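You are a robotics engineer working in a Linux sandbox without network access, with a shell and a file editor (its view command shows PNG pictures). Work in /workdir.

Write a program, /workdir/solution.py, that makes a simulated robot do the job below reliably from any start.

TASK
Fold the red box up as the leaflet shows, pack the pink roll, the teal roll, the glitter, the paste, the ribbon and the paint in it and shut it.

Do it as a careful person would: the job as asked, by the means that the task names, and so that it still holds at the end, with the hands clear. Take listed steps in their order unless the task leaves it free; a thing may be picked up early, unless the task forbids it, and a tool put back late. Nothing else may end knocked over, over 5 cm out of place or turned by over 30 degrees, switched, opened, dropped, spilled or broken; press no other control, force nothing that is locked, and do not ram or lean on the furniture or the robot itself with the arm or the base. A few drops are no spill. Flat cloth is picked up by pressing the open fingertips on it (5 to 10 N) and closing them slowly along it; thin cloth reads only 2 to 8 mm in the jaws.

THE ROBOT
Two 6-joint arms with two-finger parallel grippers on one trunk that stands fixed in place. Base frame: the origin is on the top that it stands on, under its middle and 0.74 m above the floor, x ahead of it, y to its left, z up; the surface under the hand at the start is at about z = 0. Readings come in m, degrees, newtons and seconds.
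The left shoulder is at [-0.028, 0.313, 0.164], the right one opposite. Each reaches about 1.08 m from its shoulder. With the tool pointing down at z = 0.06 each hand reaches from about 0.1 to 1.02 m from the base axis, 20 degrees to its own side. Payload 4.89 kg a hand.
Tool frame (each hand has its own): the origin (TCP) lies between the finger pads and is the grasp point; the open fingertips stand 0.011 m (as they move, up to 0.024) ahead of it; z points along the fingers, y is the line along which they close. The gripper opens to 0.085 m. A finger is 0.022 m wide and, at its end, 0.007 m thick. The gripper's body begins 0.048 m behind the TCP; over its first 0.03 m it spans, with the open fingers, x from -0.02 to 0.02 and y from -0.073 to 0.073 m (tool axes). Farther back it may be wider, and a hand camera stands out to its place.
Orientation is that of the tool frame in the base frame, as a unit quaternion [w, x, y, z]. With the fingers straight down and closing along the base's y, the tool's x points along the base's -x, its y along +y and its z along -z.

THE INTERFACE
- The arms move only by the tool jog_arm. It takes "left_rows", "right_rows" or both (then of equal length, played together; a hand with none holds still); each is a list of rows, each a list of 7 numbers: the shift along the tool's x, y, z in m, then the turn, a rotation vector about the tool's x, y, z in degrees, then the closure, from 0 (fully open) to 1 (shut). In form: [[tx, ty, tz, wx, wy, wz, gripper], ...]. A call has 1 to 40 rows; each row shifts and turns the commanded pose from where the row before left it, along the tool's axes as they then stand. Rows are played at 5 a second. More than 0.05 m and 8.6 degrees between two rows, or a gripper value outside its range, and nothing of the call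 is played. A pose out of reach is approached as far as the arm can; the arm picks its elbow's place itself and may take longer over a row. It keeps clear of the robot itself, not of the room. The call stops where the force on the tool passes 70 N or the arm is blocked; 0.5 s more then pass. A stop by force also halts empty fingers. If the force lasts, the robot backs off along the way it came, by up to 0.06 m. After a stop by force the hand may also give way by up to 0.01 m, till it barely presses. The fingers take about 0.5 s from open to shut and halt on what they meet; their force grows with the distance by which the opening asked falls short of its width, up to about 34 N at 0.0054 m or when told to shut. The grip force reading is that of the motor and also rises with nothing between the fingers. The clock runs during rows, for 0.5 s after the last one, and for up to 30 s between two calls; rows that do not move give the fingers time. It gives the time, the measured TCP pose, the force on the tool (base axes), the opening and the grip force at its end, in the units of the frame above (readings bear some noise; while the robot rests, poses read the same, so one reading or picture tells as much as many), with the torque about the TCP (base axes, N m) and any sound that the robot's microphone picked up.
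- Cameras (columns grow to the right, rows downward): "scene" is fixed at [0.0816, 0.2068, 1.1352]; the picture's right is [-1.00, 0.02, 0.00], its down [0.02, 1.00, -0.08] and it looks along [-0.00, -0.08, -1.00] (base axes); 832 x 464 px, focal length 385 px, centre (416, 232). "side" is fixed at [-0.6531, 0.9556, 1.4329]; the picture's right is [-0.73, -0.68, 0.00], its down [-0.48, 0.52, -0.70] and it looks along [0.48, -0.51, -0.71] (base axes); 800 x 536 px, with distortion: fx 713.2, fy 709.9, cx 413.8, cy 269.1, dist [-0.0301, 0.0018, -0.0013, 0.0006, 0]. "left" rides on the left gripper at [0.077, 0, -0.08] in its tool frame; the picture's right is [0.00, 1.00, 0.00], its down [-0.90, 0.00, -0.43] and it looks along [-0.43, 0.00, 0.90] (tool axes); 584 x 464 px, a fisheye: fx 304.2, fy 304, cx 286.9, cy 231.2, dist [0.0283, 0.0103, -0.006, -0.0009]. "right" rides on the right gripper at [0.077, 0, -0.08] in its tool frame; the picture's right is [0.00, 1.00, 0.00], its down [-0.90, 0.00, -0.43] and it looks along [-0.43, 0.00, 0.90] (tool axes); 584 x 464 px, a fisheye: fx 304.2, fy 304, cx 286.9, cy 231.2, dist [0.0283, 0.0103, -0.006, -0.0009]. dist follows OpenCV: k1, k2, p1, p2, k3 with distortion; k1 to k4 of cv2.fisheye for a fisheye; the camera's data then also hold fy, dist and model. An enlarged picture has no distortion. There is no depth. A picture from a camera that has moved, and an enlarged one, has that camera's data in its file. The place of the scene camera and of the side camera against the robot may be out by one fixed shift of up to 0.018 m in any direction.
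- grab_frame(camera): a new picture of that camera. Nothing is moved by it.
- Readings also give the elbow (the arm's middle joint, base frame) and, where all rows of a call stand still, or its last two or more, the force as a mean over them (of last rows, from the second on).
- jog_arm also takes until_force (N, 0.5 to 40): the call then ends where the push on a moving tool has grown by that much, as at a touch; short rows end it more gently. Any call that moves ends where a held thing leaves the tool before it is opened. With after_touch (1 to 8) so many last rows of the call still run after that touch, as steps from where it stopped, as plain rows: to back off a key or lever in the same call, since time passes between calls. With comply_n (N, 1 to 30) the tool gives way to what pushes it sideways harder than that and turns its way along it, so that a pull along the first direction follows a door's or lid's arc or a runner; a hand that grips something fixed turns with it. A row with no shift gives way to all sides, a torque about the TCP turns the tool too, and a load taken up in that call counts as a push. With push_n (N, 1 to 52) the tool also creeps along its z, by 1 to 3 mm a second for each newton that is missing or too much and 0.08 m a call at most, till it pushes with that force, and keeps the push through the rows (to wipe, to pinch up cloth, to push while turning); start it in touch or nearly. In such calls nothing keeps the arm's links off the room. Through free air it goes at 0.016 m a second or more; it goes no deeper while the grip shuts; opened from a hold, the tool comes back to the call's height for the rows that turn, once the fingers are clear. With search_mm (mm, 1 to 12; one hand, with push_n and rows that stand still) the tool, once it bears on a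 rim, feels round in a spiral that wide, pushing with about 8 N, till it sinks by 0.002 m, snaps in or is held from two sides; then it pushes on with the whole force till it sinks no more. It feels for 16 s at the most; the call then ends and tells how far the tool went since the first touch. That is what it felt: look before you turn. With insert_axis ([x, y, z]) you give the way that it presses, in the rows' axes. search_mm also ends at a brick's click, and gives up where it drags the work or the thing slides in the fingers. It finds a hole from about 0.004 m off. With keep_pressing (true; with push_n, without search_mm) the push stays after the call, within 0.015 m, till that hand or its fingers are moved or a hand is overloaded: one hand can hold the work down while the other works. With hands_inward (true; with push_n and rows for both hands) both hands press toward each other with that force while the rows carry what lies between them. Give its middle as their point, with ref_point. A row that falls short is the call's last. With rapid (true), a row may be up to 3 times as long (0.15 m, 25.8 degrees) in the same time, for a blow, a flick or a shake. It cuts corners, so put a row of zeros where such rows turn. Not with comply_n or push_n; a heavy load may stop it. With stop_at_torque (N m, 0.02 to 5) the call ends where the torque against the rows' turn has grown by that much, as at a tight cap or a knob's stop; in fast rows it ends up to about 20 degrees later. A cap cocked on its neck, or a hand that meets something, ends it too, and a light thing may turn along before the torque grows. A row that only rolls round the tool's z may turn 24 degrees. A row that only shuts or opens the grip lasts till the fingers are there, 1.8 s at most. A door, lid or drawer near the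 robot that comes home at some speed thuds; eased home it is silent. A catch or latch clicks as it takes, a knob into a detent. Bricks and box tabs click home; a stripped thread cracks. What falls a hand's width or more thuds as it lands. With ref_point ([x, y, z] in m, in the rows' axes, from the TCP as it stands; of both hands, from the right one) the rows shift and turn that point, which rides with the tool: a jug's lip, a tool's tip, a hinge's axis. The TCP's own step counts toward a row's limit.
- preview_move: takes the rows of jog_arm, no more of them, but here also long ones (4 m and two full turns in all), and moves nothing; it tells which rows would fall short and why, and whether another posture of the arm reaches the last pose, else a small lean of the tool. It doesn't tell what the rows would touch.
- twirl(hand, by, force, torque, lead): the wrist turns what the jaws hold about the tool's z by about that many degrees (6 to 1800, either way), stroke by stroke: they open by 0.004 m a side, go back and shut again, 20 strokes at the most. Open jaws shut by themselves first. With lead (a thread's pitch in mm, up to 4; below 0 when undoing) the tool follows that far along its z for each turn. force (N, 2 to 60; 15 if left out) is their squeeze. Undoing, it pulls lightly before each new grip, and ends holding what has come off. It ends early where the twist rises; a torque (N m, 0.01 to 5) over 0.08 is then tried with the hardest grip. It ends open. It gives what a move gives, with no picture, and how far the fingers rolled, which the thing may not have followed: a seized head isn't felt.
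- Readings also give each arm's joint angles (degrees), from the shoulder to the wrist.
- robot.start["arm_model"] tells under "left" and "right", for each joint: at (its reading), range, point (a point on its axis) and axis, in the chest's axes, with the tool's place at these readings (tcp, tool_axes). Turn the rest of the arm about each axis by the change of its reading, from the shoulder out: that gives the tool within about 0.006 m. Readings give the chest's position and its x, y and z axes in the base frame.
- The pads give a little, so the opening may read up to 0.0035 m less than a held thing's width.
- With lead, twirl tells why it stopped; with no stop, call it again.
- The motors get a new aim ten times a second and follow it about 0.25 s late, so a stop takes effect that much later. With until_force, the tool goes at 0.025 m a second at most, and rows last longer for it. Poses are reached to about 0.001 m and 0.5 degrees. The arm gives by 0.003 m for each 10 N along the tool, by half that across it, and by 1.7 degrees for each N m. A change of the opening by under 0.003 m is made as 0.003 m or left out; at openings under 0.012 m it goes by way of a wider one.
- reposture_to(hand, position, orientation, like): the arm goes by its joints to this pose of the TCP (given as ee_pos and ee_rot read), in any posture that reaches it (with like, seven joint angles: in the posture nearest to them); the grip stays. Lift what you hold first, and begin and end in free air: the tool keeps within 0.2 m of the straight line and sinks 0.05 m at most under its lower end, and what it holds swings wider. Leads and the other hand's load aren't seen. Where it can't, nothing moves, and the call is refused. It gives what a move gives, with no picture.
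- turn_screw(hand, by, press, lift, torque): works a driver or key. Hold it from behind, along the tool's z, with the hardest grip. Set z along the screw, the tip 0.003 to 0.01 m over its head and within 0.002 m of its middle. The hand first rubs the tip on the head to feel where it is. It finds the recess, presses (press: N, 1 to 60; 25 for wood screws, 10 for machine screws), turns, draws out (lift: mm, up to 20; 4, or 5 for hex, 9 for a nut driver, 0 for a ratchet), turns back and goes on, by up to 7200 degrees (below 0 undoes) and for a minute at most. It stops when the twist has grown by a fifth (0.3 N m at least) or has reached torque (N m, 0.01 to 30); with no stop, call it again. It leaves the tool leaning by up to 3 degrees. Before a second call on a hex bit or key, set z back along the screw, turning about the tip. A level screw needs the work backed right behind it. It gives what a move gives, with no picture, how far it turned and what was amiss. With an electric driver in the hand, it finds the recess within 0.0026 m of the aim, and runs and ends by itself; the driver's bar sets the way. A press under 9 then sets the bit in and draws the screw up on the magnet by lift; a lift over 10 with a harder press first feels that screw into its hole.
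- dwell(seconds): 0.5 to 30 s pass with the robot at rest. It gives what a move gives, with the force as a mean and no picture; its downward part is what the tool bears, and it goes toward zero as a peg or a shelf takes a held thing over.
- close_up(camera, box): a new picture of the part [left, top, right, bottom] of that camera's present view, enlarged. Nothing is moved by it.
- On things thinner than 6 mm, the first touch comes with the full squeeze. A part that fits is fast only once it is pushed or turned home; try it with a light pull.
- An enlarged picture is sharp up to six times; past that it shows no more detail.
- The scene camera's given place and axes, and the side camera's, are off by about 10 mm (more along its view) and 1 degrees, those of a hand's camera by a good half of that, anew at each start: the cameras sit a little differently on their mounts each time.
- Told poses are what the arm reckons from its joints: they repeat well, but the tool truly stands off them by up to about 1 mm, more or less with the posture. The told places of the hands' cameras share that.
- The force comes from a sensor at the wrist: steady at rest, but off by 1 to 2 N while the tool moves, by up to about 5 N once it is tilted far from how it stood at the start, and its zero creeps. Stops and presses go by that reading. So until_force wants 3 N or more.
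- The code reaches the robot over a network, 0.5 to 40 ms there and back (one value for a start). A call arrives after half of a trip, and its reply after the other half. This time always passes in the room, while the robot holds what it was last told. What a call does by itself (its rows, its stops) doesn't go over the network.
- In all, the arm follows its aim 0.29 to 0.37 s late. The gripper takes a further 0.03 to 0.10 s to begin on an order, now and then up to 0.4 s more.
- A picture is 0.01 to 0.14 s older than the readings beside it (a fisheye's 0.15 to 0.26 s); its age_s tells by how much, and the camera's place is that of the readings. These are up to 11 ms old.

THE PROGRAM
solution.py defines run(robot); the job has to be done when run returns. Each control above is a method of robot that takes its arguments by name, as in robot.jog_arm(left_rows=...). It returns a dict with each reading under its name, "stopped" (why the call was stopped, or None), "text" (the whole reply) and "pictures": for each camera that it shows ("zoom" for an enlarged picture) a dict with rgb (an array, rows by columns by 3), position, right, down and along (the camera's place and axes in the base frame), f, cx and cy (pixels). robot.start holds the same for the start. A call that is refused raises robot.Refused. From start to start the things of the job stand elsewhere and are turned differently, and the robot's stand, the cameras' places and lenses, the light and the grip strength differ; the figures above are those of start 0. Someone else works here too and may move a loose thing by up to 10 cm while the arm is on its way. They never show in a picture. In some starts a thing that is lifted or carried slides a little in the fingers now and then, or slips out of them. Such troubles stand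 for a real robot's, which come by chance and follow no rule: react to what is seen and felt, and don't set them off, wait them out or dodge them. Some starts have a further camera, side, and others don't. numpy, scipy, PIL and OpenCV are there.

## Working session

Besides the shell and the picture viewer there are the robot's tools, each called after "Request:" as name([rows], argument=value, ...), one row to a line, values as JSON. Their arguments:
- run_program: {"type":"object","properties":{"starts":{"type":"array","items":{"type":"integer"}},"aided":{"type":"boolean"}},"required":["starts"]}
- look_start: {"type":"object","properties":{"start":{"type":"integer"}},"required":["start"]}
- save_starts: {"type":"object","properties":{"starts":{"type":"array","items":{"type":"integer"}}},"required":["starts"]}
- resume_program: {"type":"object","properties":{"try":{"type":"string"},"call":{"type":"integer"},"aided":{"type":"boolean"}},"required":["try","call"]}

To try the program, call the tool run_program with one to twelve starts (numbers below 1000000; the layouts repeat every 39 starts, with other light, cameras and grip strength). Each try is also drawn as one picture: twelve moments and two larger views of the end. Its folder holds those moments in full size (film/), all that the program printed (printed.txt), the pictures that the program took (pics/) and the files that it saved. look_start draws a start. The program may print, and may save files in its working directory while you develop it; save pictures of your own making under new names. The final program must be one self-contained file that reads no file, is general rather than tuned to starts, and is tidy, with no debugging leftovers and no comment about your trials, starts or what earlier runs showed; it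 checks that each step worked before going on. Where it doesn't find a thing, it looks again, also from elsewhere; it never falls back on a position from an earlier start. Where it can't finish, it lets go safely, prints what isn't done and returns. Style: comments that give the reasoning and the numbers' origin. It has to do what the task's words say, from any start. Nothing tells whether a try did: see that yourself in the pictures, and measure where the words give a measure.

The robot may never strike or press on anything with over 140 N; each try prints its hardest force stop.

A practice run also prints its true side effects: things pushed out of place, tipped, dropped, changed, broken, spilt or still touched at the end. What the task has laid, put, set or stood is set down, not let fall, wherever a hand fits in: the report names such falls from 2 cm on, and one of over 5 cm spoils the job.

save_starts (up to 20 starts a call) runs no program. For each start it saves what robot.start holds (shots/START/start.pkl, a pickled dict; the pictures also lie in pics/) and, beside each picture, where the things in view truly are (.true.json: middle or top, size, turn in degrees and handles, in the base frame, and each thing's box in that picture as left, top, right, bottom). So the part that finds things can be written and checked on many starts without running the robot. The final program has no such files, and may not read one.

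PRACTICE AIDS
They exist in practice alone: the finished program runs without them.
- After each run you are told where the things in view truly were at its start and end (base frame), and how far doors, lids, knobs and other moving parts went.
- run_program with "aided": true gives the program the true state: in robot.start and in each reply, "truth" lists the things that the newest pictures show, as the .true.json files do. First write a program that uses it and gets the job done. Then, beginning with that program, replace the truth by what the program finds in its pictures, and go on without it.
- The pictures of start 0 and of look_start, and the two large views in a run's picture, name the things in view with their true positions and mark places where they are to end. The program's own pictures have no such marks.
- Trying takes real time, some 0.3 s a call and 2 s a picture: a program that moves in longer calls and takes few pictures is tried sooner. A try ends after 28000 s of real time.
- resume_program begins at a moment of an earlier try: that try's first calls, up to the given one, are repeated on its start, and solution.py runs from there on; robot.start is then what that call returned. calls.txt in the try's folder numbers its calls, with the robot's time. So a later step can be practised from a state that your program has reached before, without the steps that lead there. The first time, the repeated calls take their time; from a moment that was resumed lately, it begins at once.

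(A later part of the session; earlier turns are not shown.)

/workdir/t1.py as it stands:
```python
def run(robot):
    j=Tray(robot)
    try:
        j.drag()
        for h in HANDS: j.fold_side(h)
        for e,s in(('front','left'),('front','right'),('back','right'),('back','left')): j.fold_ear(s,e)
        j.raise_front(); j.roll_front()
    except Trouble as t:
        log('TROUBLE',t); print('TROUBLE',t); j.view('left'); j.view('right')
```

```bash
cd /workdir && ls && wc -l p1_base.py p2_arms.py p3_tray.py devlog.py t1.py half2.py steps.py && cat p1_base.py
```

```text
__pycache__
at.sh
build.py
cam.py
chk.py
dev.py
devlog.py
dry.py
dry2.py
env.py
geo.py
half2.py
kin.py
lg.sh
lib.py
log.txt
map.py
mont.py
mount1.pkl
obst.py
old_sol_030.py
p1_base.py
p2_arms.py
p3_tray.py
pics
runs
s1.py
s2.py
s3.py
shots
solution.py
start0
steps.py
summ.py
t1.py
t_geo.py
t_vis.py
tv.py
vis.py
wp.py
  262 p1_base.py
  169 p2_arms.py
  256 p3_tray.py
   55 devlog.py
    9 t1.py
   36 half2.py
  116 steps.py
  903 total
from typing import NamedTuple

import cv2
import numpy as np
from scipy.ndimage import map_coordinates
from scipy.optimize import least_squares
from scipy.spatial.transform import Rotation

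X, Y, Z = np.eye(3)
HANDS = ('left', 'right')


class Trouble(Exception):
    """A step did not work and could not be put right."""


def vec(*a):
    return np.array(a, float)


def sin(deg):
    return np.sin(np.radians(deg))


def cos(deg):
    return np.cos(np.radians(deg))


def unit(a):
    return a / (np.linalg.norm(a, axis=-1, keepdims=True) + 1e-12)


def turn(axis, deg):
    x, y, z = axis
    k = np.array([[0, -z, y], [z, 0, -x], [-y, x, 0]])
    return np.eye(3) + sin(deg) * k + (1 - cos(deg)) * k @ k


def azimuth(d):
    return np.degrees(np.arctan2(d[1], d[0]))


# ---------------------------------------------------------------- the card
# Flat blank in mm, measured in rectified pictures: u runs from the middle of
# the floor toward the lid, v to the left. The card is 3 thick and bends about
# its mid plane.
HALF = 1.5
FLOOR_U, FLOOR_V = 71.5, 86.4      # creases round the floor
WALL = 51.0                        # height of a wall above its crease
EAR_U = 68.3                       # creases of the ears
FRONT_REACH = 106.5                # front crease to the inner wall's cut edge


def mirrored(half):
    return half + [(u, -v) for u, v in half[::-1]]


def panels():
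    """name: (parent, point of the crease, direction away from it, outline, its cut edges)"""
    out = {'floor': (None, None, None, mirrored([(-FLOOR_U, FLOOR_V), (FLOOR_U, FLOOR_V)]), ())}
    rim = FLOOR_V + WALL
    ear = [(EAR_U, 90), (127.7, 90), (127.7, 125.5), (107.7, 135.5), (EAR_U, 135.5)]
    wing = [(130, 82), (131.5, 90), (137, 99.5), (152, 112), (177, 125), (234, 125), (250.6, 82)]
    for s, hand in zip((1, -1), HANDS):
        side = [(-EAR_U, FLOOR_V * s), (-EAR_U, rim * s), (EAR_U, rim * s), (EAR_U, FLOOR_V * s)]
        out[hand + ' side'] = ('floor', side[0], (0, s), side, (1,))
        for a, end in ((-1, ' front ear'), (1, ' back ear')):
            out[hand + end] = (hand + ' side', (EAR_U * a, 0), (a, 0),
                               [(u * a, v * s) for u, v in ear], (0, 1, 2, 3))
    for name, parent, near, far, cut in (
            ('front wall', 'floor', (-71.5, 86.5), (-122.5, 86.5), (0, 2)),
            ('wall top', 'front wall', (-122.5, 83.4), (-128.8, 83.4), ()),
            ('inner wall', 'wall top', (-128.8, 83.4), (-178.0, 80.8), (0, 1, 2)),
            ('back wall', 'floor', (71.5, 86.0), (122.5, 86.0), (0, 2)),
            ('lid', 'back wall', (122.5, 82.0), (255.4, 82.0), ()),
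            ('flap', 'lid', (255.4, 77.0), (299.7, 66.0), (0, 1, 2))):
        out[name] = (parent, near, (np.sign(near[0]), 0), mirrored([near, far]), cut)
    for s, hand in zip((1, -1), HANDS):
        out[hand + ' wing'] = ('lid', (0, 82 * s), (0, s), [(u, v * s) for u, v in wing], range(6))
    return out


PANELS = panels()
NAMES = list(PANELS)
OUTLINES = [np.array(PANELS[name][3], float) for name in NAMES]


def edge_samples():
    """Points every 5 mm along all outlines: place, outward normal, panel, whether the edge is cut."""
    rows = []
    for i, outline in enumerate(OUTLINES):
        for e, (a, b) in enumerate(zip(outline, np.roll(outline, -1, 0))):
            length = np.linalg.norm(b - a)
            normal = vec(b[1] - a[1], a[0] - b[0]) / length
            normal *= np.sign(normal @ (a - outline.mean(0)))
            count = max(1, int((length - 4) / 5))
            for t in (2 + (np.arange(count) + 0.5) * (length - 4) / count) / length:
                p = a + (b - a) * t
                if p[0] > -177.9 or not 27 < abs(p[1]) < 67:      # the two tabs stand out there
                    rows.append([*p, 0, *normal, 0, i, e in PANELS[NAMES[i]][4]])
    rows = np.array(rows)
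    return rows[:, :3], rows[:, 3:6], rows[:, 6].astype(int), rows[:, 7] > 0


EDGE_AT, EDGE_OUT, EDGE_OF, EDGE_CUT = edge_samples()


def frames(shape):
    """Rotation and shift of each panel, from flat (u, v, 0) to the base frame.

    A shape holds x, y, yaw and each crease's angle; z and pitch (about the
    front wall's foot) are for when the box is held up."""
    yaw = turn(Z, shape['yaw'])
    rot = yaw @ turn(Y, -shape.get('pitch', 0))
    middle = vec(shape['x'], shape['y'], shape.get('z', 0) + HALF)
    out = {'floor': (rot, middle + (yaw - rot) @ vec(-FLOOR_U - HALF, 0, -HALF))}
    for name, (parent, at, away, _, _) in PANELS.items():
        if parent:
            bend, at = turn((away[1], -away[0], 0), shape.get(name, 0)), vec(*at, 0)
            rot, shift = out[parent]
            out[name] = (rot @ bend, rot @ (at - bend @ at) + shift)
    return np.array([out[n][0] for n in NAMES]), np.array([out[n][1] for n in NAMES])


def place(frame, owner, points):
    return np.einsum('nij,nj->ni', frame[0][owner], points) + frame[1][owner]


def first_hit(frame, eye, points, skip, margin):
    """Share of the way from the eye to each point at which card is first met (inf for never)."""
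    first = np.full(len(points), np.inf)
    for i, (rot, shift, outline) in enumerate(zip(*frame, OUTLINES)):
        e, p = (eye - shift) @ rot, (points - shift) @ rot
        t = (e[2] - np.sign(e[2]) * HALF) / (e[2] - p[:, 2] + 1e-9)
        q = (e[:2] + t[:, None] * (p[:, :2] - e[:2]))[:, None] - outline
        d = unit(np.roll(outline, -1, 0) - outline)
        side = d[:, 0] * q[..., 1] - d[:, 1] * q[..., 0]
        hit = ((side > -margin).all(1) | (side < margin).all(1)) & (t > 0) & (skip != i)
        first[hit] = np.minimum(first, t)[hit]
    return first


# ---------------------------------------------------------------- seeing
class Camera:
    """What stays the same for a hand's camera: its colour cast and how it sits off its told place."""

    def __init__(self, picture):
        # The start picture shows mostly table and walls, which are near grey.
        rgb = picture['rgb'][::4, ::4].reshape(-1, 3).astype(np.float32)
        level = rgb.sum(1)
        self.gain = 150 / np.median(rgb[level > np.percentile(level, 55)], 0)
        self.mount = np.zeros(6)      # shift in mm and turn in degrees, in its own axes


class View:
    def __init__(self, picture, camera):
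        self.lens, self.camera = picture, camera
        self.told = np.array(picture['position']) * 1000
        u, _, v = np.linalg.svd(np.array([picture[k] for k in ('right', 'down', 'along')]).T)
        self.axes = u @ v
        self.rgb = cv2.GaussianBlur(picture['rgb'].astype(np.float32), (0, 0), 0.7) * camera.gain
        self.red = self.rgb[..., 0] - self.rgb[..., 1]
        self.light = self.rgb[..., 0] + self.rgb[..., 1] + 10

    def eye(self):
        return self.told + self.axes @ self.camera.mount[:3]

    def project(self, points):
        axes = self.axes @ Rotation.from_rotvec(self.camera.mount[3:], degrees=True).as_matrix()
        d, c = (points - self.eye()) @ axes, self.lens
        r = np.hypot(d[..., 0], d[..., 1]) + 1e-9
        t = np.minimum(np.arctan2(r, d[..., 2]), 1.4)
        scale = t * np.polyval([*c['dist'][::-1], 1], t * t) / r
        return np.stack([c['cx'] + c['f'] * d[..., 0] * scale, c['cy'] + c['fy'] * d[..., 1] * scale], -1)

    def inside(self, uv):
        return ((uv > 6) & (uv < vec(*self.red.shape[::-1]) - 7)).all(-1)

    @staticmethod
    def sample(image, uv):
        return map_coordinates(image, [uv[..., 1], uv[..., 0]], order=1, mode='nearest')

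    def outline(self, shape):
        """Points where red should end in this view: panel, place in it, place in the room, way out."""
        frame, eye = frames(shape), self.eye()
        rot, middle = frame[0][EDGE_OF], place(frame, EDGE_OF, EDGE_AT)
        ray = unit(eye - middle)
        facing = (ray * rot[:, :, 2]).sum(1)
        outward = np.einsum('nij,nj->ni', rot, EDGE_OUT)
        across = unit(np.cross(np.cross(outward, rot[:, :, 2]), ray))
        across *= np.sign((across * outward).sum(1))[:, None]
        # A cut edge is not red, so red ends at the face turned to us. A bent
        # crease is round and red, and shows only against the background.
        offset = np.where(EDGE_CUT[:, None], np.sign(facing)[:, None] * rot[:, :, 2], across) * HALF
        points = middle + offset
        keep = (abs(facing) > 0.2) & self.inside(self.project(points))
        keep &= np.where(EDGE_CUT, first_hit(frame, eye, points, EDGE_OF, 2) > 0.98,
                         np.isinf(first_hit(frame, eye, points + 3 * across, -1, 0.5)))
        local = EDGE_AT + np.einsum('nji,nj->ni', rot, offset)
        return EDGE_OF[keep], local[keep], points[keep], across[keep]

    def match(self, shape, reach):
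        """Look across the expected outline, up to reach mm, for the nearest step from red to not red."""
        owner, local, points, across = self.outline(shape)
        uv = self.project(points)
        normal = self.project(points + across) - uv
        span = np.clip(reach * np.linalg.norm(normal, axis=1), 2.5, 30)
        normal = unit(normal)
        steps = np.arange(-span.max(initial=1) - 4, span.max(initial=1) + 4, 0.5)
        line = uv[:, None] + steps[None, :, None] * normal[:, None]
        red, light = self.sample(self.red, line), self.sample(self.light, line)
        inner, outer = np.s_[:, :-11], np.s_[:, 11:]      # 2.5 px to either side
        half = (red[inner] + red[outer]) / 2
        before, after = red[:, 5:-6] - half, red[:, 6:-5] - half
        at = steps[5:-6] + 0.5 * before / np.maximum(before - after, 1e-6)
        # Card reads 0.45 or more in red / light, all else under 0.3; the black fingers are no edge.
        good = ((before > 0) & (after <= 0) & (red[inner] > 0.35 * light[inner])
                & (red[outer] < 0.27 * light[outer]) & (red[inner] - red[outer] > 20)
                & (light[outer] > 90) & (abs(at) < span[:, None]))
        best = np.argmin(np.where(good, abs(at), 1e9), 1)
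        row = np.arange(len(best))
        hit = good[row, best]
        return owner[hit], local[hit], normal[hit], (uv + at[row, best][:, None] * normal)[hit]

    def misses(self, frame, matched):
        owner, local, normal, uv = matched
        return ((self.project(place(frame, owner, local)) - uv) * normal).sum(1)


def fit(views, shape, spread, calibrate=(), reaches=(8, 4, 2.5, 2)):
    """Adjust the entries of shape named in spread (their uncertainty), and the given cameras' mounts.

    Returns the new shape and, for each panel, how many outline points agree with it."""
    shape, names = dict(shape), list(spread)
    prior = np.r_[[shape.get(n, 0) for n in names], np.zeros(6 * len(calibrate))]
    # A hand's camera is told to about 5 mm and 0.6 degrees, an edge is found to half a pixel.
    sigma = np.r_[list(spread.values()), [5, 5, 5, 0.6, 0.6, 0.6] * len(calibrate)]
    x = np.concatenate([prior[:len(names)]] + [c.mount for c in calibrate])

    def apply(x):
        shape.update(zip(names, x))
        for camera, mount in zip(calibrate, x[len(names):].reshape(-1, 6)):
            camera.mount = mount.copy()
        return frames(shape)

    def residuals(x):
        frame = apply(x)
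        return np.concatenate([v.misses(frame, m) for v, m in zip(views, matches)] + [0.5 * (x - prior) / sigma])

    for reach in reaches:
        apply(x)
        matches = [v.match(shape, reach) for v in views]
        x = least_squares(residuals, x, loss='cauchy', f_scale=max(0.5, reach / 4), x_scale=sigma, max_nfev=8).x
    frame = apply(x)
    agree = np.concatenate([m[0][abs(v.misses(frame, m)) < 1.5] for v, m in zip(views, matches)])
    return shape, dict(zip(NAMES, np.bincount(agree, minlength=len(NAMES))))


def scan(views, shape, name, values):
    """The value of one crease at which most of the outline is found in the pictures."""
    found = [sum(len(v.match({**shape, name: a}, 4)[0]) for v in views) for a in values]
    return {**shape, name: values[int(np.argmax(found))]}
```

```bash
cd /workdir && cat p2_arms.py && cat p3_tray.py
```

```text
# ---------------------------------------------------------------- the arms
def pointing(camera, lean=0, toward=0):
    """Tool axes: fingers down, the camera at one azimuth, the hand leaning toward another."""
    return turn((-sin(toward), cos(toward), 0), lean) @ turn(Z, camera + 180) @ np.diag([-1., 1, -1])


def tip_ahead(gap):
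    """The fingers swing on 57 mm links: their tips are 11 mm ahead of the TCP open, 24 shut."""
    return np.sqrt(57.15 ** 2 - (gap / 2 - 5) ** 2) - 33.25


class Pose(NamedTuple):
    at: np.ndarray        # TCP in mm
    axes: np.ndarray
    gap: float = 0        # opening asked of the fingers
    pace: float = 45      # mm a row on the way here

    def moved(self, shift):
        return self._replace(at=self.at + shift)

    def backed(self, way):
        return self.moved(-way * self.axes[:, 2])

    def opened(self, gap):
        return self._replace(gap=gap)

    def slowly(self, pace):
        return self._replace(pace=pace)


def balls(links):
    """Cover (start, end, radius) links with balls: rows of x, y, z, radius."""
    return np.array([[*p, radius] for a, b, radius in links
                     for p in np.linspace(a, b, int(np.linalg.norm(b - a) / radius * 2) + 2)])


def between(a, b):
    return (np.linalg.norm(a[:, None, :3] - b[:, :3], axis=2) - a[:, None, 3] - b[:, 3]).min()


# The post that carries the scene camera, measured in the pictures like the room below.
POST = balls([(vec(0, 0, 0), vec(0, 0, 50), 55), (vec(-30, 0, 100), vec(50, 0, 100), 40),
              (vec(0, 0, 100), vec(-100, 0, 800), 35)])


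def arm_body(hand, pose):
    """Balls round an arm in this pose, and how far it is from its limits and from itself.

    The link lengths are those of arm_model; the left arm is the right one's mirror image."""
    flip = vec(1, -1 if hand == 'left' else 1, 1)
    p, (x, y, z), foot = pose.at * flip, pose.axes.T * flip, vec(60, -420, 164)
    third = p - 242 * z
    heading = azimuth(third - foot) - np.degrees(np.arcsin(min(1, 134 / np.hypot(*(third - foot)[:2]))))
    ahead, aside = vec(cos(heading), sin(heading), 0), vec(-sin(heading), cos(heading), 0)
    link = unit(np.cross(z, aside))
    second = third - 100 * link
    first = second - 134 * aside
    r = first - foot
    bend = np.degrees(np.arccos(np.clip((r @ r - 425 ** 2 - 392 ** 2) / (2 * 425 * 392), -1, 1)))
    lift = azimuth((r[2], r @ ahead)) - azimuth((425 + 392 * cos(bend), 392 * sin(bend)))
    elbow = foot + 425 * (sin(lift) * ahead + cos(lift) * Z)
    roll = azimuth((-link @ x, np.cross(x, link) @ z))
    root = balls([(foot - 164 * Z, foot + 20 * Z, 65), (foot + 40 * aside, foot + 160 * aside, 60),
                  (foot + 138 * aside, elbow + 138 * aside, 55)])
    fore = balls([(elbow + 10 * aside, elbow + 160 * aside, 62), (elbow + 7 * aside, first + 7 * aside, 42)])
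    wrist = balls([(first - 15 * aside, second - 7 * aside, 43), (second - 15 * link, third, 43),
                   (third - 15 * z, third + 100 * z, 43)])
    tool = balls([(p - 140 * z, p - 85 * z, 40), (p - 65 * z - 45 * y, p - 65 * z + 45 * y, 20),
                  (p - 88 * z + 40 * x, p - 88 * z + 80 * x, 20), (p - 40 * z, p - 10 * z, 15)])
    spare = min(5 * (160 - bend), 3 * (bend - 15), 2 * (174 - abs(roll)), 3 * (72 - 90 + np.degrees(np.arccos(abs(z @ aside)))),
                between(root, np.vstack([wrist, tool])), between(fore, tool))
    return np.vstack([root, fore, wrist, tool]) * [*flip, 1], spare


def room_gap(body):
    """Distance to the walls, the shelf, the standing leaflet, the table and the post."""
    x, y, z, radius = body.T
    shelf = np.hypot(np.maximum(520 - x, 0), np.maximum(470 - z, 0))
    face = np.max([0.4 * z - 0.92 * (x - 305), z - 270, x - 560, 0 * x], 0)
    leaflet = np.hypot(face, np.maximum(np.interp(x, (305, 420), (225, 190)) - y, 0))
    table = np.where(radius < 44, z + 15 * (radius < 16), np.inf)      # the fingers may come down to it
    return min((np.min([y + 540, 735 - x, shelf, leaflet, table], 0) - radius).min(), between(body, POST))


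def clearance(poses):
    """The least room in mm that the arms have in these poses."""
    bodies, spares = zip(*(arm_body(hand, pose) for hand, pose in poses.items()))
    return min(*spares, *map(room_gap, bodies), between(*bodies) if len(bodies) > 1 else np.inf)


def lean_and_roll(hand, axes):
    """The tool's lean as a rotation vector, and the camera's azimuth as the wrist has to wind to it."""
    axis = np.cross(-Z, axes[:, 2])
    lean = azimuth((-axes[2, 2], np.linalg.norm(axis)))
    least = -50 if hand == 'left' else -310      # the last joint's two ends meet about there
    roll = azimuth(turn(unit(axis), -lean) @ axes[:, 0])
    return vec(*unit(axis)[:2] * lean, (roll - least) % 360 + least)


def stride(hand, start, end):
    """The poses, one a row, that lead from start to end."""
    a, b = lean_and_roll(hand, start.axes), lean_and_roll(hand, end.axes)
    if np.trace(start.axes.T @ end.axes) > 2.5:
        b[2] = a[2] + (b[2] - a[2] + 180) % 360 - 180
    swing = np.linalg.norm((b - a)[:2]) + abs(b - a)[2]
    count = int(np.ceil(max(0.1, np.linalg.norm(end.at - start.at) / end.pace - 1e-6, swing / 8.4)))
    poses = []
    for share in np.arange(1, count + 1) / count:
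        *lean, roll = a + (b - a) * share
        axes = turn(unit(vec(*lean, 0)), np.hypot(*lean)) @ pointing(roll)
        poses.append(Pose(start.at + (end.at - start.at) * share, axes, end.gap))
    return poses


class Arms:
    def __init__(self, robot):
        self.robot, self.reply, self.heard = robot, robot.start, ''
        self.aim = {hand: self.measured(hand) for hand in HANDS}

    def measured(self, hand):
        w, *xyz = self.reply[hand + '_ee_rot']
        return Pose(vec(*self.reply[hand + '_ee_pos']) * 1000, Rotation.from_quat([*xyz, w]).as_matrix(),
                    float(np.clip(self.reply[hand + '_grip_width'] * 1000, 0, 85)))

    def force(self, hand):
        return vec(*self.reply[hand + '_wrist_force'])

    def plan(self, ways):
        """Rows of poses for both hands together, and the least room along them."""
        paths = {}
        for hand in HANDS:
            paths[hand] = [self.aim[hand]]
            for pose in ways.get(hand, ()):
                paths[hand] += stride(hand, paths[hand][-1], pose)
        count = max(map(len, paths.values()))
        rows = [{hand: path[min(i, len(path) - 1)] for hand, path in paths.items()} for i in range(1, count)]
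        return rows, min(map(clearance, rows[::-2]), default=np.inf)

    def move(self, rest=0, **ways):
        """Take each named hand through its poses; two rows of rest let it settle for a reading or picture."""
        rows, room = self.plan(ways)
        if room < min(-5, clearance(self.aim) - 1):
            raise Trouble('there is no room for the arms')
        rows += (rows[-1:] or [dict(self.aim)]) * rest
        for first in range(0, len(rows), 40):
            steps = {hand + '_rows': [self.step(hand, row[hand]) for row in rows[first:first + 40]] for hand in ways}
            self.note(self.robot.jog_arm(**steps))

    def go(self, hand, *poses, rest=0):
        self.move(rest, **{hand: poses})

    def step(self, hand, pose):
        last, self.aim[hand] = self.aim[hand], pose
        swing = Rotation.from_matrix(last.axes.T @ pose.axes).as_rotvec(degrees=True)
        return [*map(float, [*(pose.at - last.at) @ last.axes / 1000, *swing, 1 - pose.gap / 85])]

    def note(self, reply):
        self.reply = reply
        self.heard += reply['text']
        # A hand that presses as hard as we ever ask stands 12 mm off its aim.
        astray = any(np.linalg.norm(self.measured(h).at - self.aim[h].at) > 20 for h in HANDS)
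        if reply['stopped'] or astray:
            self.aim = {h: self.measured(h).opened(self.aim[h].gap) for h in HANDS}
            raise Trouble('an arm was stopped: ' + (reply['stopped'] or 'it fell short'))

    def wait(self, seconds):
        self.note(self.robot.dwell(seconds=seconds))


# ---------------------------------------------------------------- poses by the box
OTHER = dict(zip(HANDS, HANDS[::-1]))
SIGN = {'left': 1, 'right': -1}
# Where the blank is worked on: here both arms get at all of it, between the post and the leaflet.
BENCH = dict(x=279, y=53, yaw=-10)
HOVER = 105       # fingertip height that clears the raised walls
SETTLE = 4        # seconds for a crease to take its set; it then keeps 0.58 of the angle it was held at


def on_panel(shape, panel, point, axes, gap=0, corner=(0, 0)):
    """Pose that brings the fingertips (or that corner of them, in tool x and y) to a point of a panel."""
    rot, shift = (part[NAMES.index(panel)] for part in frames(shape))
    return Pose(rot @ (point - axes @ vec(*corner, tip_ahead(gap))) + shift, rot @ axes, gap)


def by_box(shape, point, axes, gap=0, corner=(0, 0)):
    """The same for a point (u, v, height above the table)."""
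    return on_panel(shape, 'floor', point - HALF * Z, axes, gap, corner)


def sweep(shape, count, **goal):
    """Shapes in equal steps toward the goal; spaces in the names of creases are written as _."""
    goal = {name.replace('_', ' '): value for name, value in goal.items()}
    return [{**shape, **{n: shape.get(n, 0) + (v - shape.get(n, 0)) * i / count for n, v in goal.items()}}
            for i in range(1, count + 1)]


def search(view, shape, reach, swing):
    """The place and yaw near the given ones at which the card best covers the red in a picture."""
    inner = EDGE_AT[::3] - 6 * EDGE_OUT[::3]
    points = place(frames({**shape, 'x': 0, 'y': 0, 'yaw': 0}), EDGE_OF[::3], inner)
    red = (view.red > 0.35 * view.light).astype(np.float32)
    best = vec(shape['x'], shape['y'], shape['yaw'])
    for step, twist, count in ((16, 6, max(reach // 16, swing // 6)), (5, 2, 4)):
        cover = cv2.GaussianBlur(red, (0, 0), step / 3)
        span = np.arange(-count, count + 1)
        shifts = np.array([(x, y, 0) for x in span * step for y in span * step]) + vec(*best[:2], 0)
        yaws = best[2] + span * twist
        score = [view.sample(cover, view.project(shifts[:, None] + points @ turn(Z, a).T)).sum(1) for a in yaws]
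        i, j = np.unravel_index(np.argmax(score), np.shape(score))
        best = vec(*shifts[j, :2], yaws[i])
    return {**shape, **dict(zip(('x', 'y', 'yaw'), best))}


# ---------------------------------------------------------------- the tray
class Tray:
    """Finds the blank and folds its lower part, steps 2 to 6 of the leaflet."""

    def __init__(self, robot):
        self.robot, self.arms = robot, Arms(robot)
        self.cameras = {hand: Camera(robot.start['pictures'][hand]) for hand in HANDS}
        self.shape = dict(x=200, y=50, yaw=0)      # only the middle of the first search

    def angle(self, crease):
        return self.shape.get(crease, 0)

    def finger(self, point, axes, gap=0, corner=(0, 0)):
        return by_box(self.shape, vec(*point), axes, gap, corner)

    def view(self, hand):
        return View(self.robot.grab_frame(camera=hand)['pictures'][hand], self.cameras[hand])

    def track(self, views, unknown=(), calibrate=(), reaches=(7, 3.5, 2)):
        """Fit the shape to these views; unknown maps creases to the angles to try. Tells if it fits."""
        shape = self.shape
        for crease in unknown:
            shape = scan(views, shape, crease, unknown[crease])
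        spread = {'x': 5, 'y': 5, 'yaw': 2, **{n: 3 for n in NAMES if shape.get(n)}, **{n: 10 for n in unknown}}
        shape, agree = fit(views, shape, spread, calibrate, reaches)
        good = sum(agree.values()) >= 30
        if good:
            self.shape = shape
        return good

    def look(self, hands=HANDS, unknown=(), **how):
        if not self.track([self.view(hand) for hand in hands], unknown, **how):
            raise Trouble('the box is not where it was')

    def survey(self):
        """Look for the box from high above, if need be from further places. Gives the view."""
        for at, camera in ((vec(270, 20, 240), 250), (vec(230, -60, 270), 200), (vec(250, 110, 290), 100)):
            self.arms.move(2, left=[Pose(at, pointing(camera), 85)], right=[Pose(vec(450, -260, 240), pointing(-40))])
            view, known = self.view('left'), self.shape
            self.shape = search(view, known, 150, 50)
            if self.track([view], reaches=(14, 8, 4, 2.5)):
                return view
            self.shape = known
        raise Trouble('the box is not to be seen')

    def drag(self):
        """Two fingertips pressed on the flat blank slide and turn it to the bench."""
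        def tips(shape, z):
            return {'left': by_box(shape, vec(25, -50, z), pointing(120)),
                    'right': by_box(shape, vec(225, -50, z + 1), pointing(-60, 10, -45))}

        # Views of the still flat card from different sides show how the cameras sit on their mounts.
        views = [self.survey()]
        self.arms.move(2, **{hand: [pose] for hand, pose in tips(self.shape, HOVER).items()})
        if not self.track(views + [self.view(hand) for hand in HANDS], (), list(self.cameras.values()), (14, 8, 4, 2.5, 2)):
            raise Trouble('the box is not where it was')
        start = tips(self.shape, 3)
        self.press(start, 13)
        sunk = {hand: self.arms.aim[hand].at - start[hand].at for hand in HANDS}
        way = max(np.linalg.norm(pose.at - start[hand].at) for hand, pose in tips(BENCH, 3).items())
        path = [tips(shape, 3) for shape in sweep(self.shape, int(way / 6) + 1, **BENCH)]
        self.arms.move(1, **{hand: [step[hand].moved(sunk[hand]) for step in path] for hand in HANDS})
        self.arms.move(2, **{hand: self.let_up(hand) for hand in HANDS})
        self.shape.update(BENCH)
        self.look(reaches=(16, 8, 4, 2))

    def press(self, touching, force, **others):
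        """Press these hands down from the poses in which they just touch; the arm gives 1 mm for 3 N."""
        idle = {hand: self.arms.force(hand) for hand in touching}
        self.arms.move(2, **others, **{hand: [pose.moved(5 * Z).slowly(25), pose.moved(-Z * force / 3).slowly(4)]
                                       for hand, pose in touching.items()})
        for hand in touching:
            for _ in range(3):
                missing = force - (self.arms.force(hand) - idle[hand])[2]
                if abs(missing) < force / 4:
                    break
                self.arms.go(hand, self.arms.aim[hand].moved(-Z * np.clip(missing / 3, -4, 3)), rest=2)
            else:
                raise Trouble('the card is not under the finger')

    def let_up(self, hand):
        aim = self.arms.aim[hand]
        return [aim.moved(10 * Z).slowly(5), aim.moved((HOVER + 5) * Z)]

    def begin(self, hand, start, holder):
        """Bring one hand over its start and hold the floor down with the other, after a last look.

        start and holder give the poses for the shape as it then is."""
        other = OTHER[hand]
        self.arms.move(2, **{hand: [start().moved(HOVER * Z)], other: [holder().moved(HOVER * Z)]})
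        self.look()
        self.press({other: holder()}, 22, **{hand: [start().slowly(25)]})

    def holder(self, hand, u, v):
        """The holding hand leans away from the other one."""
        axes = pointing(150, 20, 160) if hand == 'left' else pointing(0, 22, 0)
        return lambda: self.finger((u, v, 3 + (2.4 if hand == 'left' else 4)), axes)

    def peg(self, crease, out, camera_in=False):
        """Poses of the shut fingers, narrow side first, with their leading corner r out from a crease and z up."""
        axes = pointing(azimuth(out) + 180 * camera_in, 1.5, azimuth(-out))
        return lambda r, z: self.finger(crease + r * out + z * Z, axes, corner=(11 if camera_in else -11, 0))

    def swing_up(self, hand, peg, depth, push, angle):
        """Stand the peg on the table, push it against a flat panel's cut edge and let friction carry that up."""
        arms, clear = self.arms, depth + 4
        idle, outward = arms.force(hand), unit(peg(1, 0).at - peg(0, 0).at)
        z = -1.5
        for _ in range(3):
            arms.go(hand, peg(clear, z).slowly(2.5), rest=2)
            weight = (arms.force(hand) - idle)[2]
            if weight > 1.5:
                break
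            z -= 1.5
        z += (weight - 3) / 3.2      # 3 N keep the tip on the table and still let it slide
        r = depth - 0.5
        arms.go(hand, peg(clear, z), peg(r, z).slowly(1.5), rest=2)
        while (missing := push - (arms.force(hand) - idle) @ outward) > 1.2:
            r -= np.clip(missing / 5, 0.4, 1.5)      # sideways the arm gives 1 mm for 5 N
            if r < depth - 8:
                raise Trouble('the finger does not meet the edge')
            arms.go(hand, peg(r, z), rest=2)
        arms.go(hand, *[peg(r - depth * (1 - cos(a)) + 1.2 * sin(a), z + (depth - 2) * sin(a))
                        for a in (3, *range(7, angle + 1, 6))])

    def fold_side(self, hand):
        """Step 2. At 135 degrees its ears meet the card, so it ends a little short of upright."""
        s, name = SIGN[hand], hand + ' side'
        peg = self.peg(vec(-58 if s > 0 else 52, FLOOR_V * s, 0), s * Y, s > 0)
        self.begin(hand, lambda: peg(WALL + 4, 5), self.holder(OTHER[hand], 45 * s, -20 * s))

        def face(a):
            return peg(38 * cos(a) + HALF * sin(a), HALF + 38 * sin(a) - HALF * cos(a)).slowly(6)

        self.swing_up(hand, peg, WALL, 11, 55)
        self.arms.go(hand, peg(15, 37).slowly(5), *map(face, np.linspace(90, 139, 7)))
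        self.arms.wait(SETTLE)
        self.arms.go(hand, face(115).slowly(12), face(90).slowly(12), peg(25, 42).slowly(15), peg(25, HOVER), rest=2)
        self.look([hand], {name: range(0, 95, 4)})
        self.arms.go(OTHER[hand], *self.let_up(OTHER[hand]))

    def fold_ear(self, side, end):
        """Step 3. The left hand sweeps the front ears in, the right hand the back ones."""
        s, a = SIGN[side], -1 if end == 'front' else 1
        hand = 'left' if a < 0 else 'right'
        wall = turn(X, -s * (90 - self.angle(side + ' side')))

        def behind(angle, gap=0):
            """The finger behind the ear, 36 mm from its crease and 20 up; it is 22 by 26 thick there."""
            axes = pointing(-90 * a, np.interp(angle, (0, 80), (12 * (a < 0), 0)))      # leans off the post
            along, out = wall @ vec(a * cos(angle), -s * sin(angle), 0), wall @ vec(a * sin(angle), s * cos(angle), 0)
            thick = 11 * abs(out @ axes[:, 0]) + 13 * abs(out @ axes[:, 1]) + max(0, -30 * out[2])
            crease = vec(EAR_U * a, FLOOR_V * s, HALF) + 20 * wall @ Z
            return self.finger(crease + 36 * along + (thick + HALF + gap) * out, axes)

        self.begin(hand, lambda: behind(0, 7), self.holder(OTHER[hand], 55 if a < 0 else -25, -15 * s))
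        self.arms.go(hand, *map(behind, np.linspace(0, 145, 16)))
        self.arms.wait(SETTLE - 1)
        self.arms.go(hand, *map(behind, np.linspace(125, 60, 4)), behind(60).moved(95 * Z), rest=2)
        self.look([hand], {f'{side} {end} ear': range(0, 110, 5)})
        self.arms.go(OTHER[hand], *self.let_up(OTHER[hand]))

    def raise_front(self):
        """Step 4. Lifted by its far edge, the whole front would kink and slip off the peg. So the
        inner wall is first given a slight set, till the peg can stand well below that edge."""
        inner = FRONT_REACH - WALL
        peg = self.peg(vec(-FLOOR_U - WALL, 30, 0), -X, True)
        self.begin('left', lambda: peg(inner + 4, 5), self.holder('right', 35, 25))
        self.swing_up('left', peg, inner, 9.5, 43)
        self.arms.wait(SETTLE - 1)
        self.arms.go('left', peg(inner + 4, 34).slowly(6), peg(inner + 4, 60), rest=2)
        self.shape['inner wall'] = 3
        self.look(['left'], {'wall top': range(0, 40, 2)})
        edge = place(frames({**self.shape, 'x': 0, 'y': 0, 'yaw': 0}), [NAMES.index('inner wall')], vec(-178, 0, -HALF)[None])[0]
        r, z = -edge[0] - FLOOR_U, edge[2]
        if z < 9:
            raise Trouble('the front has not come up')
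        peg, below = self.peg(vec(-FLOOR_U, 30, 0), -X, True), min(z - 3, 15)
        radius, first = np.hypot(r, z), azimuth((r, z))
        # The kink grows under the load, which takes 5 mm off the radius.
        arc = [(radius - np.interp(a - first, (0, 15), (1.5, 5)), a) for a in np.linspace(first, 62, 14)]
        self.arms.go('left', peg(r + 5, z - below).slowly(25), peg(r, z - below).slowly(3),
                     *[peg(c * cos(a), c * sin(a) - below) for c, a in arc], peg(20, 76).slowly(6), peg(-8, 76).slowly(6))
        self.arms.wait(SETTLE - 2)
        self.arms.go('left', peg(65, 72).slowly(15), peg(70, 120), rest=2)
        self.look(['left'], {'front wall': range(0, 80, 4)})

    def roll_front(self):
        """Steps 5 and 6: push the inner wall over the ears, straddle both walls, squeeze, press the tabs home."""
        def inner(u, z, gap=0, pace=5):
            """The inner finger's pad at u; the other finger is outside the box."""
            return self.finger((u - gap / 2, 5, z), pointing(90), gap).slowly(pace)

        arms = self.arms
        arms.go('left', inner(-150, 120, pace=45), inner(-150, 72, pace=25), inner(-100, 72, pace=12), inner(-76, 74, pace=8),
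                inner(-62, 72), inner(-50, 66), inner(-43, 56, pace=4))
        arms.go('left', *[inner(-43, 56, gap) for gap in (8, 16, 24, 32, 40, 44, 44)],
                inner(-43, 40, 44), inner(-43, 34, 36), inner(-43, 22, 36, 4))
        # The hand rises as it shuts, so that the tabs can ride over the floor to their slots.
        arms.go('left', *[inner(gap - 73.5, z, gap) for gap, z in ((28, 22), (22, 23), (17, 24.5), (13, 25.5)) for _ in range(3)],
                inner(-63.7, 25.5, 9.3).opened(0), rest=3)
        arms.heard = ''
        arms.go('left', inner(-63.7, 22.5, 9.3).opened(0), rest=2)
        arms.go('left', *[inner(-55.8, 22.5, 25)] * 3, inner(-55.8, 66, 25, 20), *[inner(-67.5, 66, pace=20)] * 3)
        self.press({'left': self.finger((-67.5, 5, 55), pointing(90))}, 20)
        arms.go('left', *self.let_up('left'), rest=2)
        self.shape.update({'front wall': 90, 'wall top': 84, 'inner wall': 96, 'left side': 89, 'right side': 89,
                           'left front ear': 90, 'right front ear': 90})
        self.look(HANDS)
        arms.go('right', *self.let_up('right'))
```

```bash
cd /workdir && cat devlog.py t1.py build.py
```

```text
# ---- development only
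import sys as _sys, pickle as _pickle, builtins as _b, os as _os
_SHORT={'left side':'Ls','right side':'Rs','right back ear':'Rb','left back ear':'Lb','right front ear':'Rf','left front ear':'Lf','front wall':'F','wall top':'T','inner wall':'I','back wall':'B','lid':'Lid','flap':'Fl','right wing':'Rw','left wing':'Lw'}
_LOG=open('log.txt','w'); _TRUTH={}; _CALLS=[0]
def log(*a): _b.print(*a,file=_LOG,flush=True)
def _fm(v): return '('+' '.join('%.1f'%x for x in v)+')'
def _where():
    f=_sys._getframe(2)
    while f.f_code.co_name in('go','move','wait','look','_move','note','<listcomp>','begin','track'): f=f.f_back
    return '%s:%d'%(f.f_code.co_name,f.f_lineno)
_note0=Arms.note
def _note(self,reply):
    self.reply=reply; _CALLS[0]+=1; s=_JOB[0].shape; R=turn(Z,s['yaw']); out=[]
    for h in HANDS:
        m=self.measured(h); f=self.force(h); tip=m.at+m.axes[:,2]*tip_ahead(m.gap)
        out.append('%s%s F%s w%.1f'%(h[0],_fm((tip-vec(s['x'],s['y'],0))@R),_fm(f@R),m.gap))
    ex=[l for l in reply['text'].split('head pan')[-1].split('\n')[1:] if 'stops so far' not in l and not l.startswith('stopped in') and l.strip()]
    log('#%d %.0fs'%(_CALLS[0],reply['time']),_where(),' | '.join(out),' / '.join(ex)[:120],('STOP '+reply['stopped'][:100]) if reply['stopped'] else '')
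    _note0(self,reply)
Arms.note=_note
def _view(self,hand):
    r=self.robot.grab_frame(camera=hand); _CALLS[0]+=1
    for t in r.get('truth') or []: _TRUTH[t['name'].replace('red box ','').replace('lid wing','wing').replace('lid flap','flap')+('%d'%(len([k for k in _TRUTH if k.startswith('roll')])) if t['name']=='roll' else '')]=t
    return View(r['pictures'][hand],self.cameras[hand])
Tray.view=_view
_fit0=fit; _AGREE=[0]
def fit(*a,**k):
    r=_fit0(*a,**k); _AGREE[0]=sum(r[1].values()); return r
_track0=Tray.track
def _track(self,views,unknown=(),*a,**k):
    ok=_track0(self,views,unknown,*a,**k); s=self.shape; b=_TRUTH.get('red box')
    log('  #%d LOOK'%_CALLS[0],_where(),'ok' if ok else 'BAD',_AGREE[0],'%.1f %.1f %.1f'%(s['x'],s['y'],s['yaw']),'[%.0f %.0f %.0f]'%(b['centre'][0]*1000,b['centre'][1]*1000,b['yaw']+90) if b else '',
        ' '.join('%s=%.0f%s'%(k,s.get(n,0),'[%.0f]'%_TRUTH[n]['now'] if n in _TRUTH else '') for n,k in _SHORT.items() if n in unknown or s.get(n) or abs(_TRUTH.get(n,{}).get('now',0))>2))
    _TRUTH.clear(); _pickle.dump((s,{h:(c.gain,c.mount) for h,c in self.cameras.items()},self.arms.aim and {h:tuple(p) for h,p in self.arms.aim.items()}),open('state_%d.pkl'%_CALLS[0],'wb'))
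    return ok
Tray.track=_track
_JOB=[None]; _init0=Tray.__init__
def _init(self,robot): _JOB[0]=self; _init0(self,robot)
Tray.__init__=_init
def resumed(cls,robot,start,calls,state=None,shape=None):
    """a job in the middle of an earlier try"""
    _CALLS[0]=calls; r=robot.start
    if 'left_ee_pos' not in r or 'left_grip_width' not in r: r=robot.dwell(seconds=0.5); _CALLS[0]+=1
    class P:
        def __getattr__(s,k): return getattr(robot,k)
    p=P(); p.start=dict(r,pictures=_pickle.load(open('/workdir/shots/%d/start.pkl'%(start%39),'rb'))['pictures']); j=cls(p)
    for h in HANDS:
        if j.arms.aim[h].gap<11: j.arms.aim[h]=j.arms.aim[h].opened(0)
    if state:
        j.shape,c,aim=_pickle.load(open('/workdir/runs/'+state,'rb'))
        for h in HANDS: j.cameras[h].gain,j.cameras[h].mount=c[h]
    else:
        for h,m in _pickle.load(open('/workdir/mount1.pkl','rb')).items(): j.cameras[h].mount=m
    if shape: j.shape={**j.shape,**shape}
    return j
def run(robot):
    j=Tray(robot)
    try:
        j.drag()
        for h in HANDS: j.fold_side(h)
        for e,s in(('front','left'),('front','right'),('back','right'),('back','left')): j.fold_ear(s,e)
        j.raise_front(); j.roll_front()
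    except Trouble as t:
        log('TROUBLE',t); print('TROUBLE',t); j.view('left'); j.view('right')
"""build.py [tail]: join the parts (and a development tail) into solution.py"""
import sys,glob
def source(): return ''.join(open(f).read() for f in sorted(glob.glob('/workdir/p[0-9]_*.py')))
if __name__=='__main__':
    s=source()
    if len(sys.argv)>1: s+='\n\n'+open('/workdir/devlog.py').read()+'\n'+open(sys.argv[1]).read()
    open('/workdir/solution.py','w').write(s)
```

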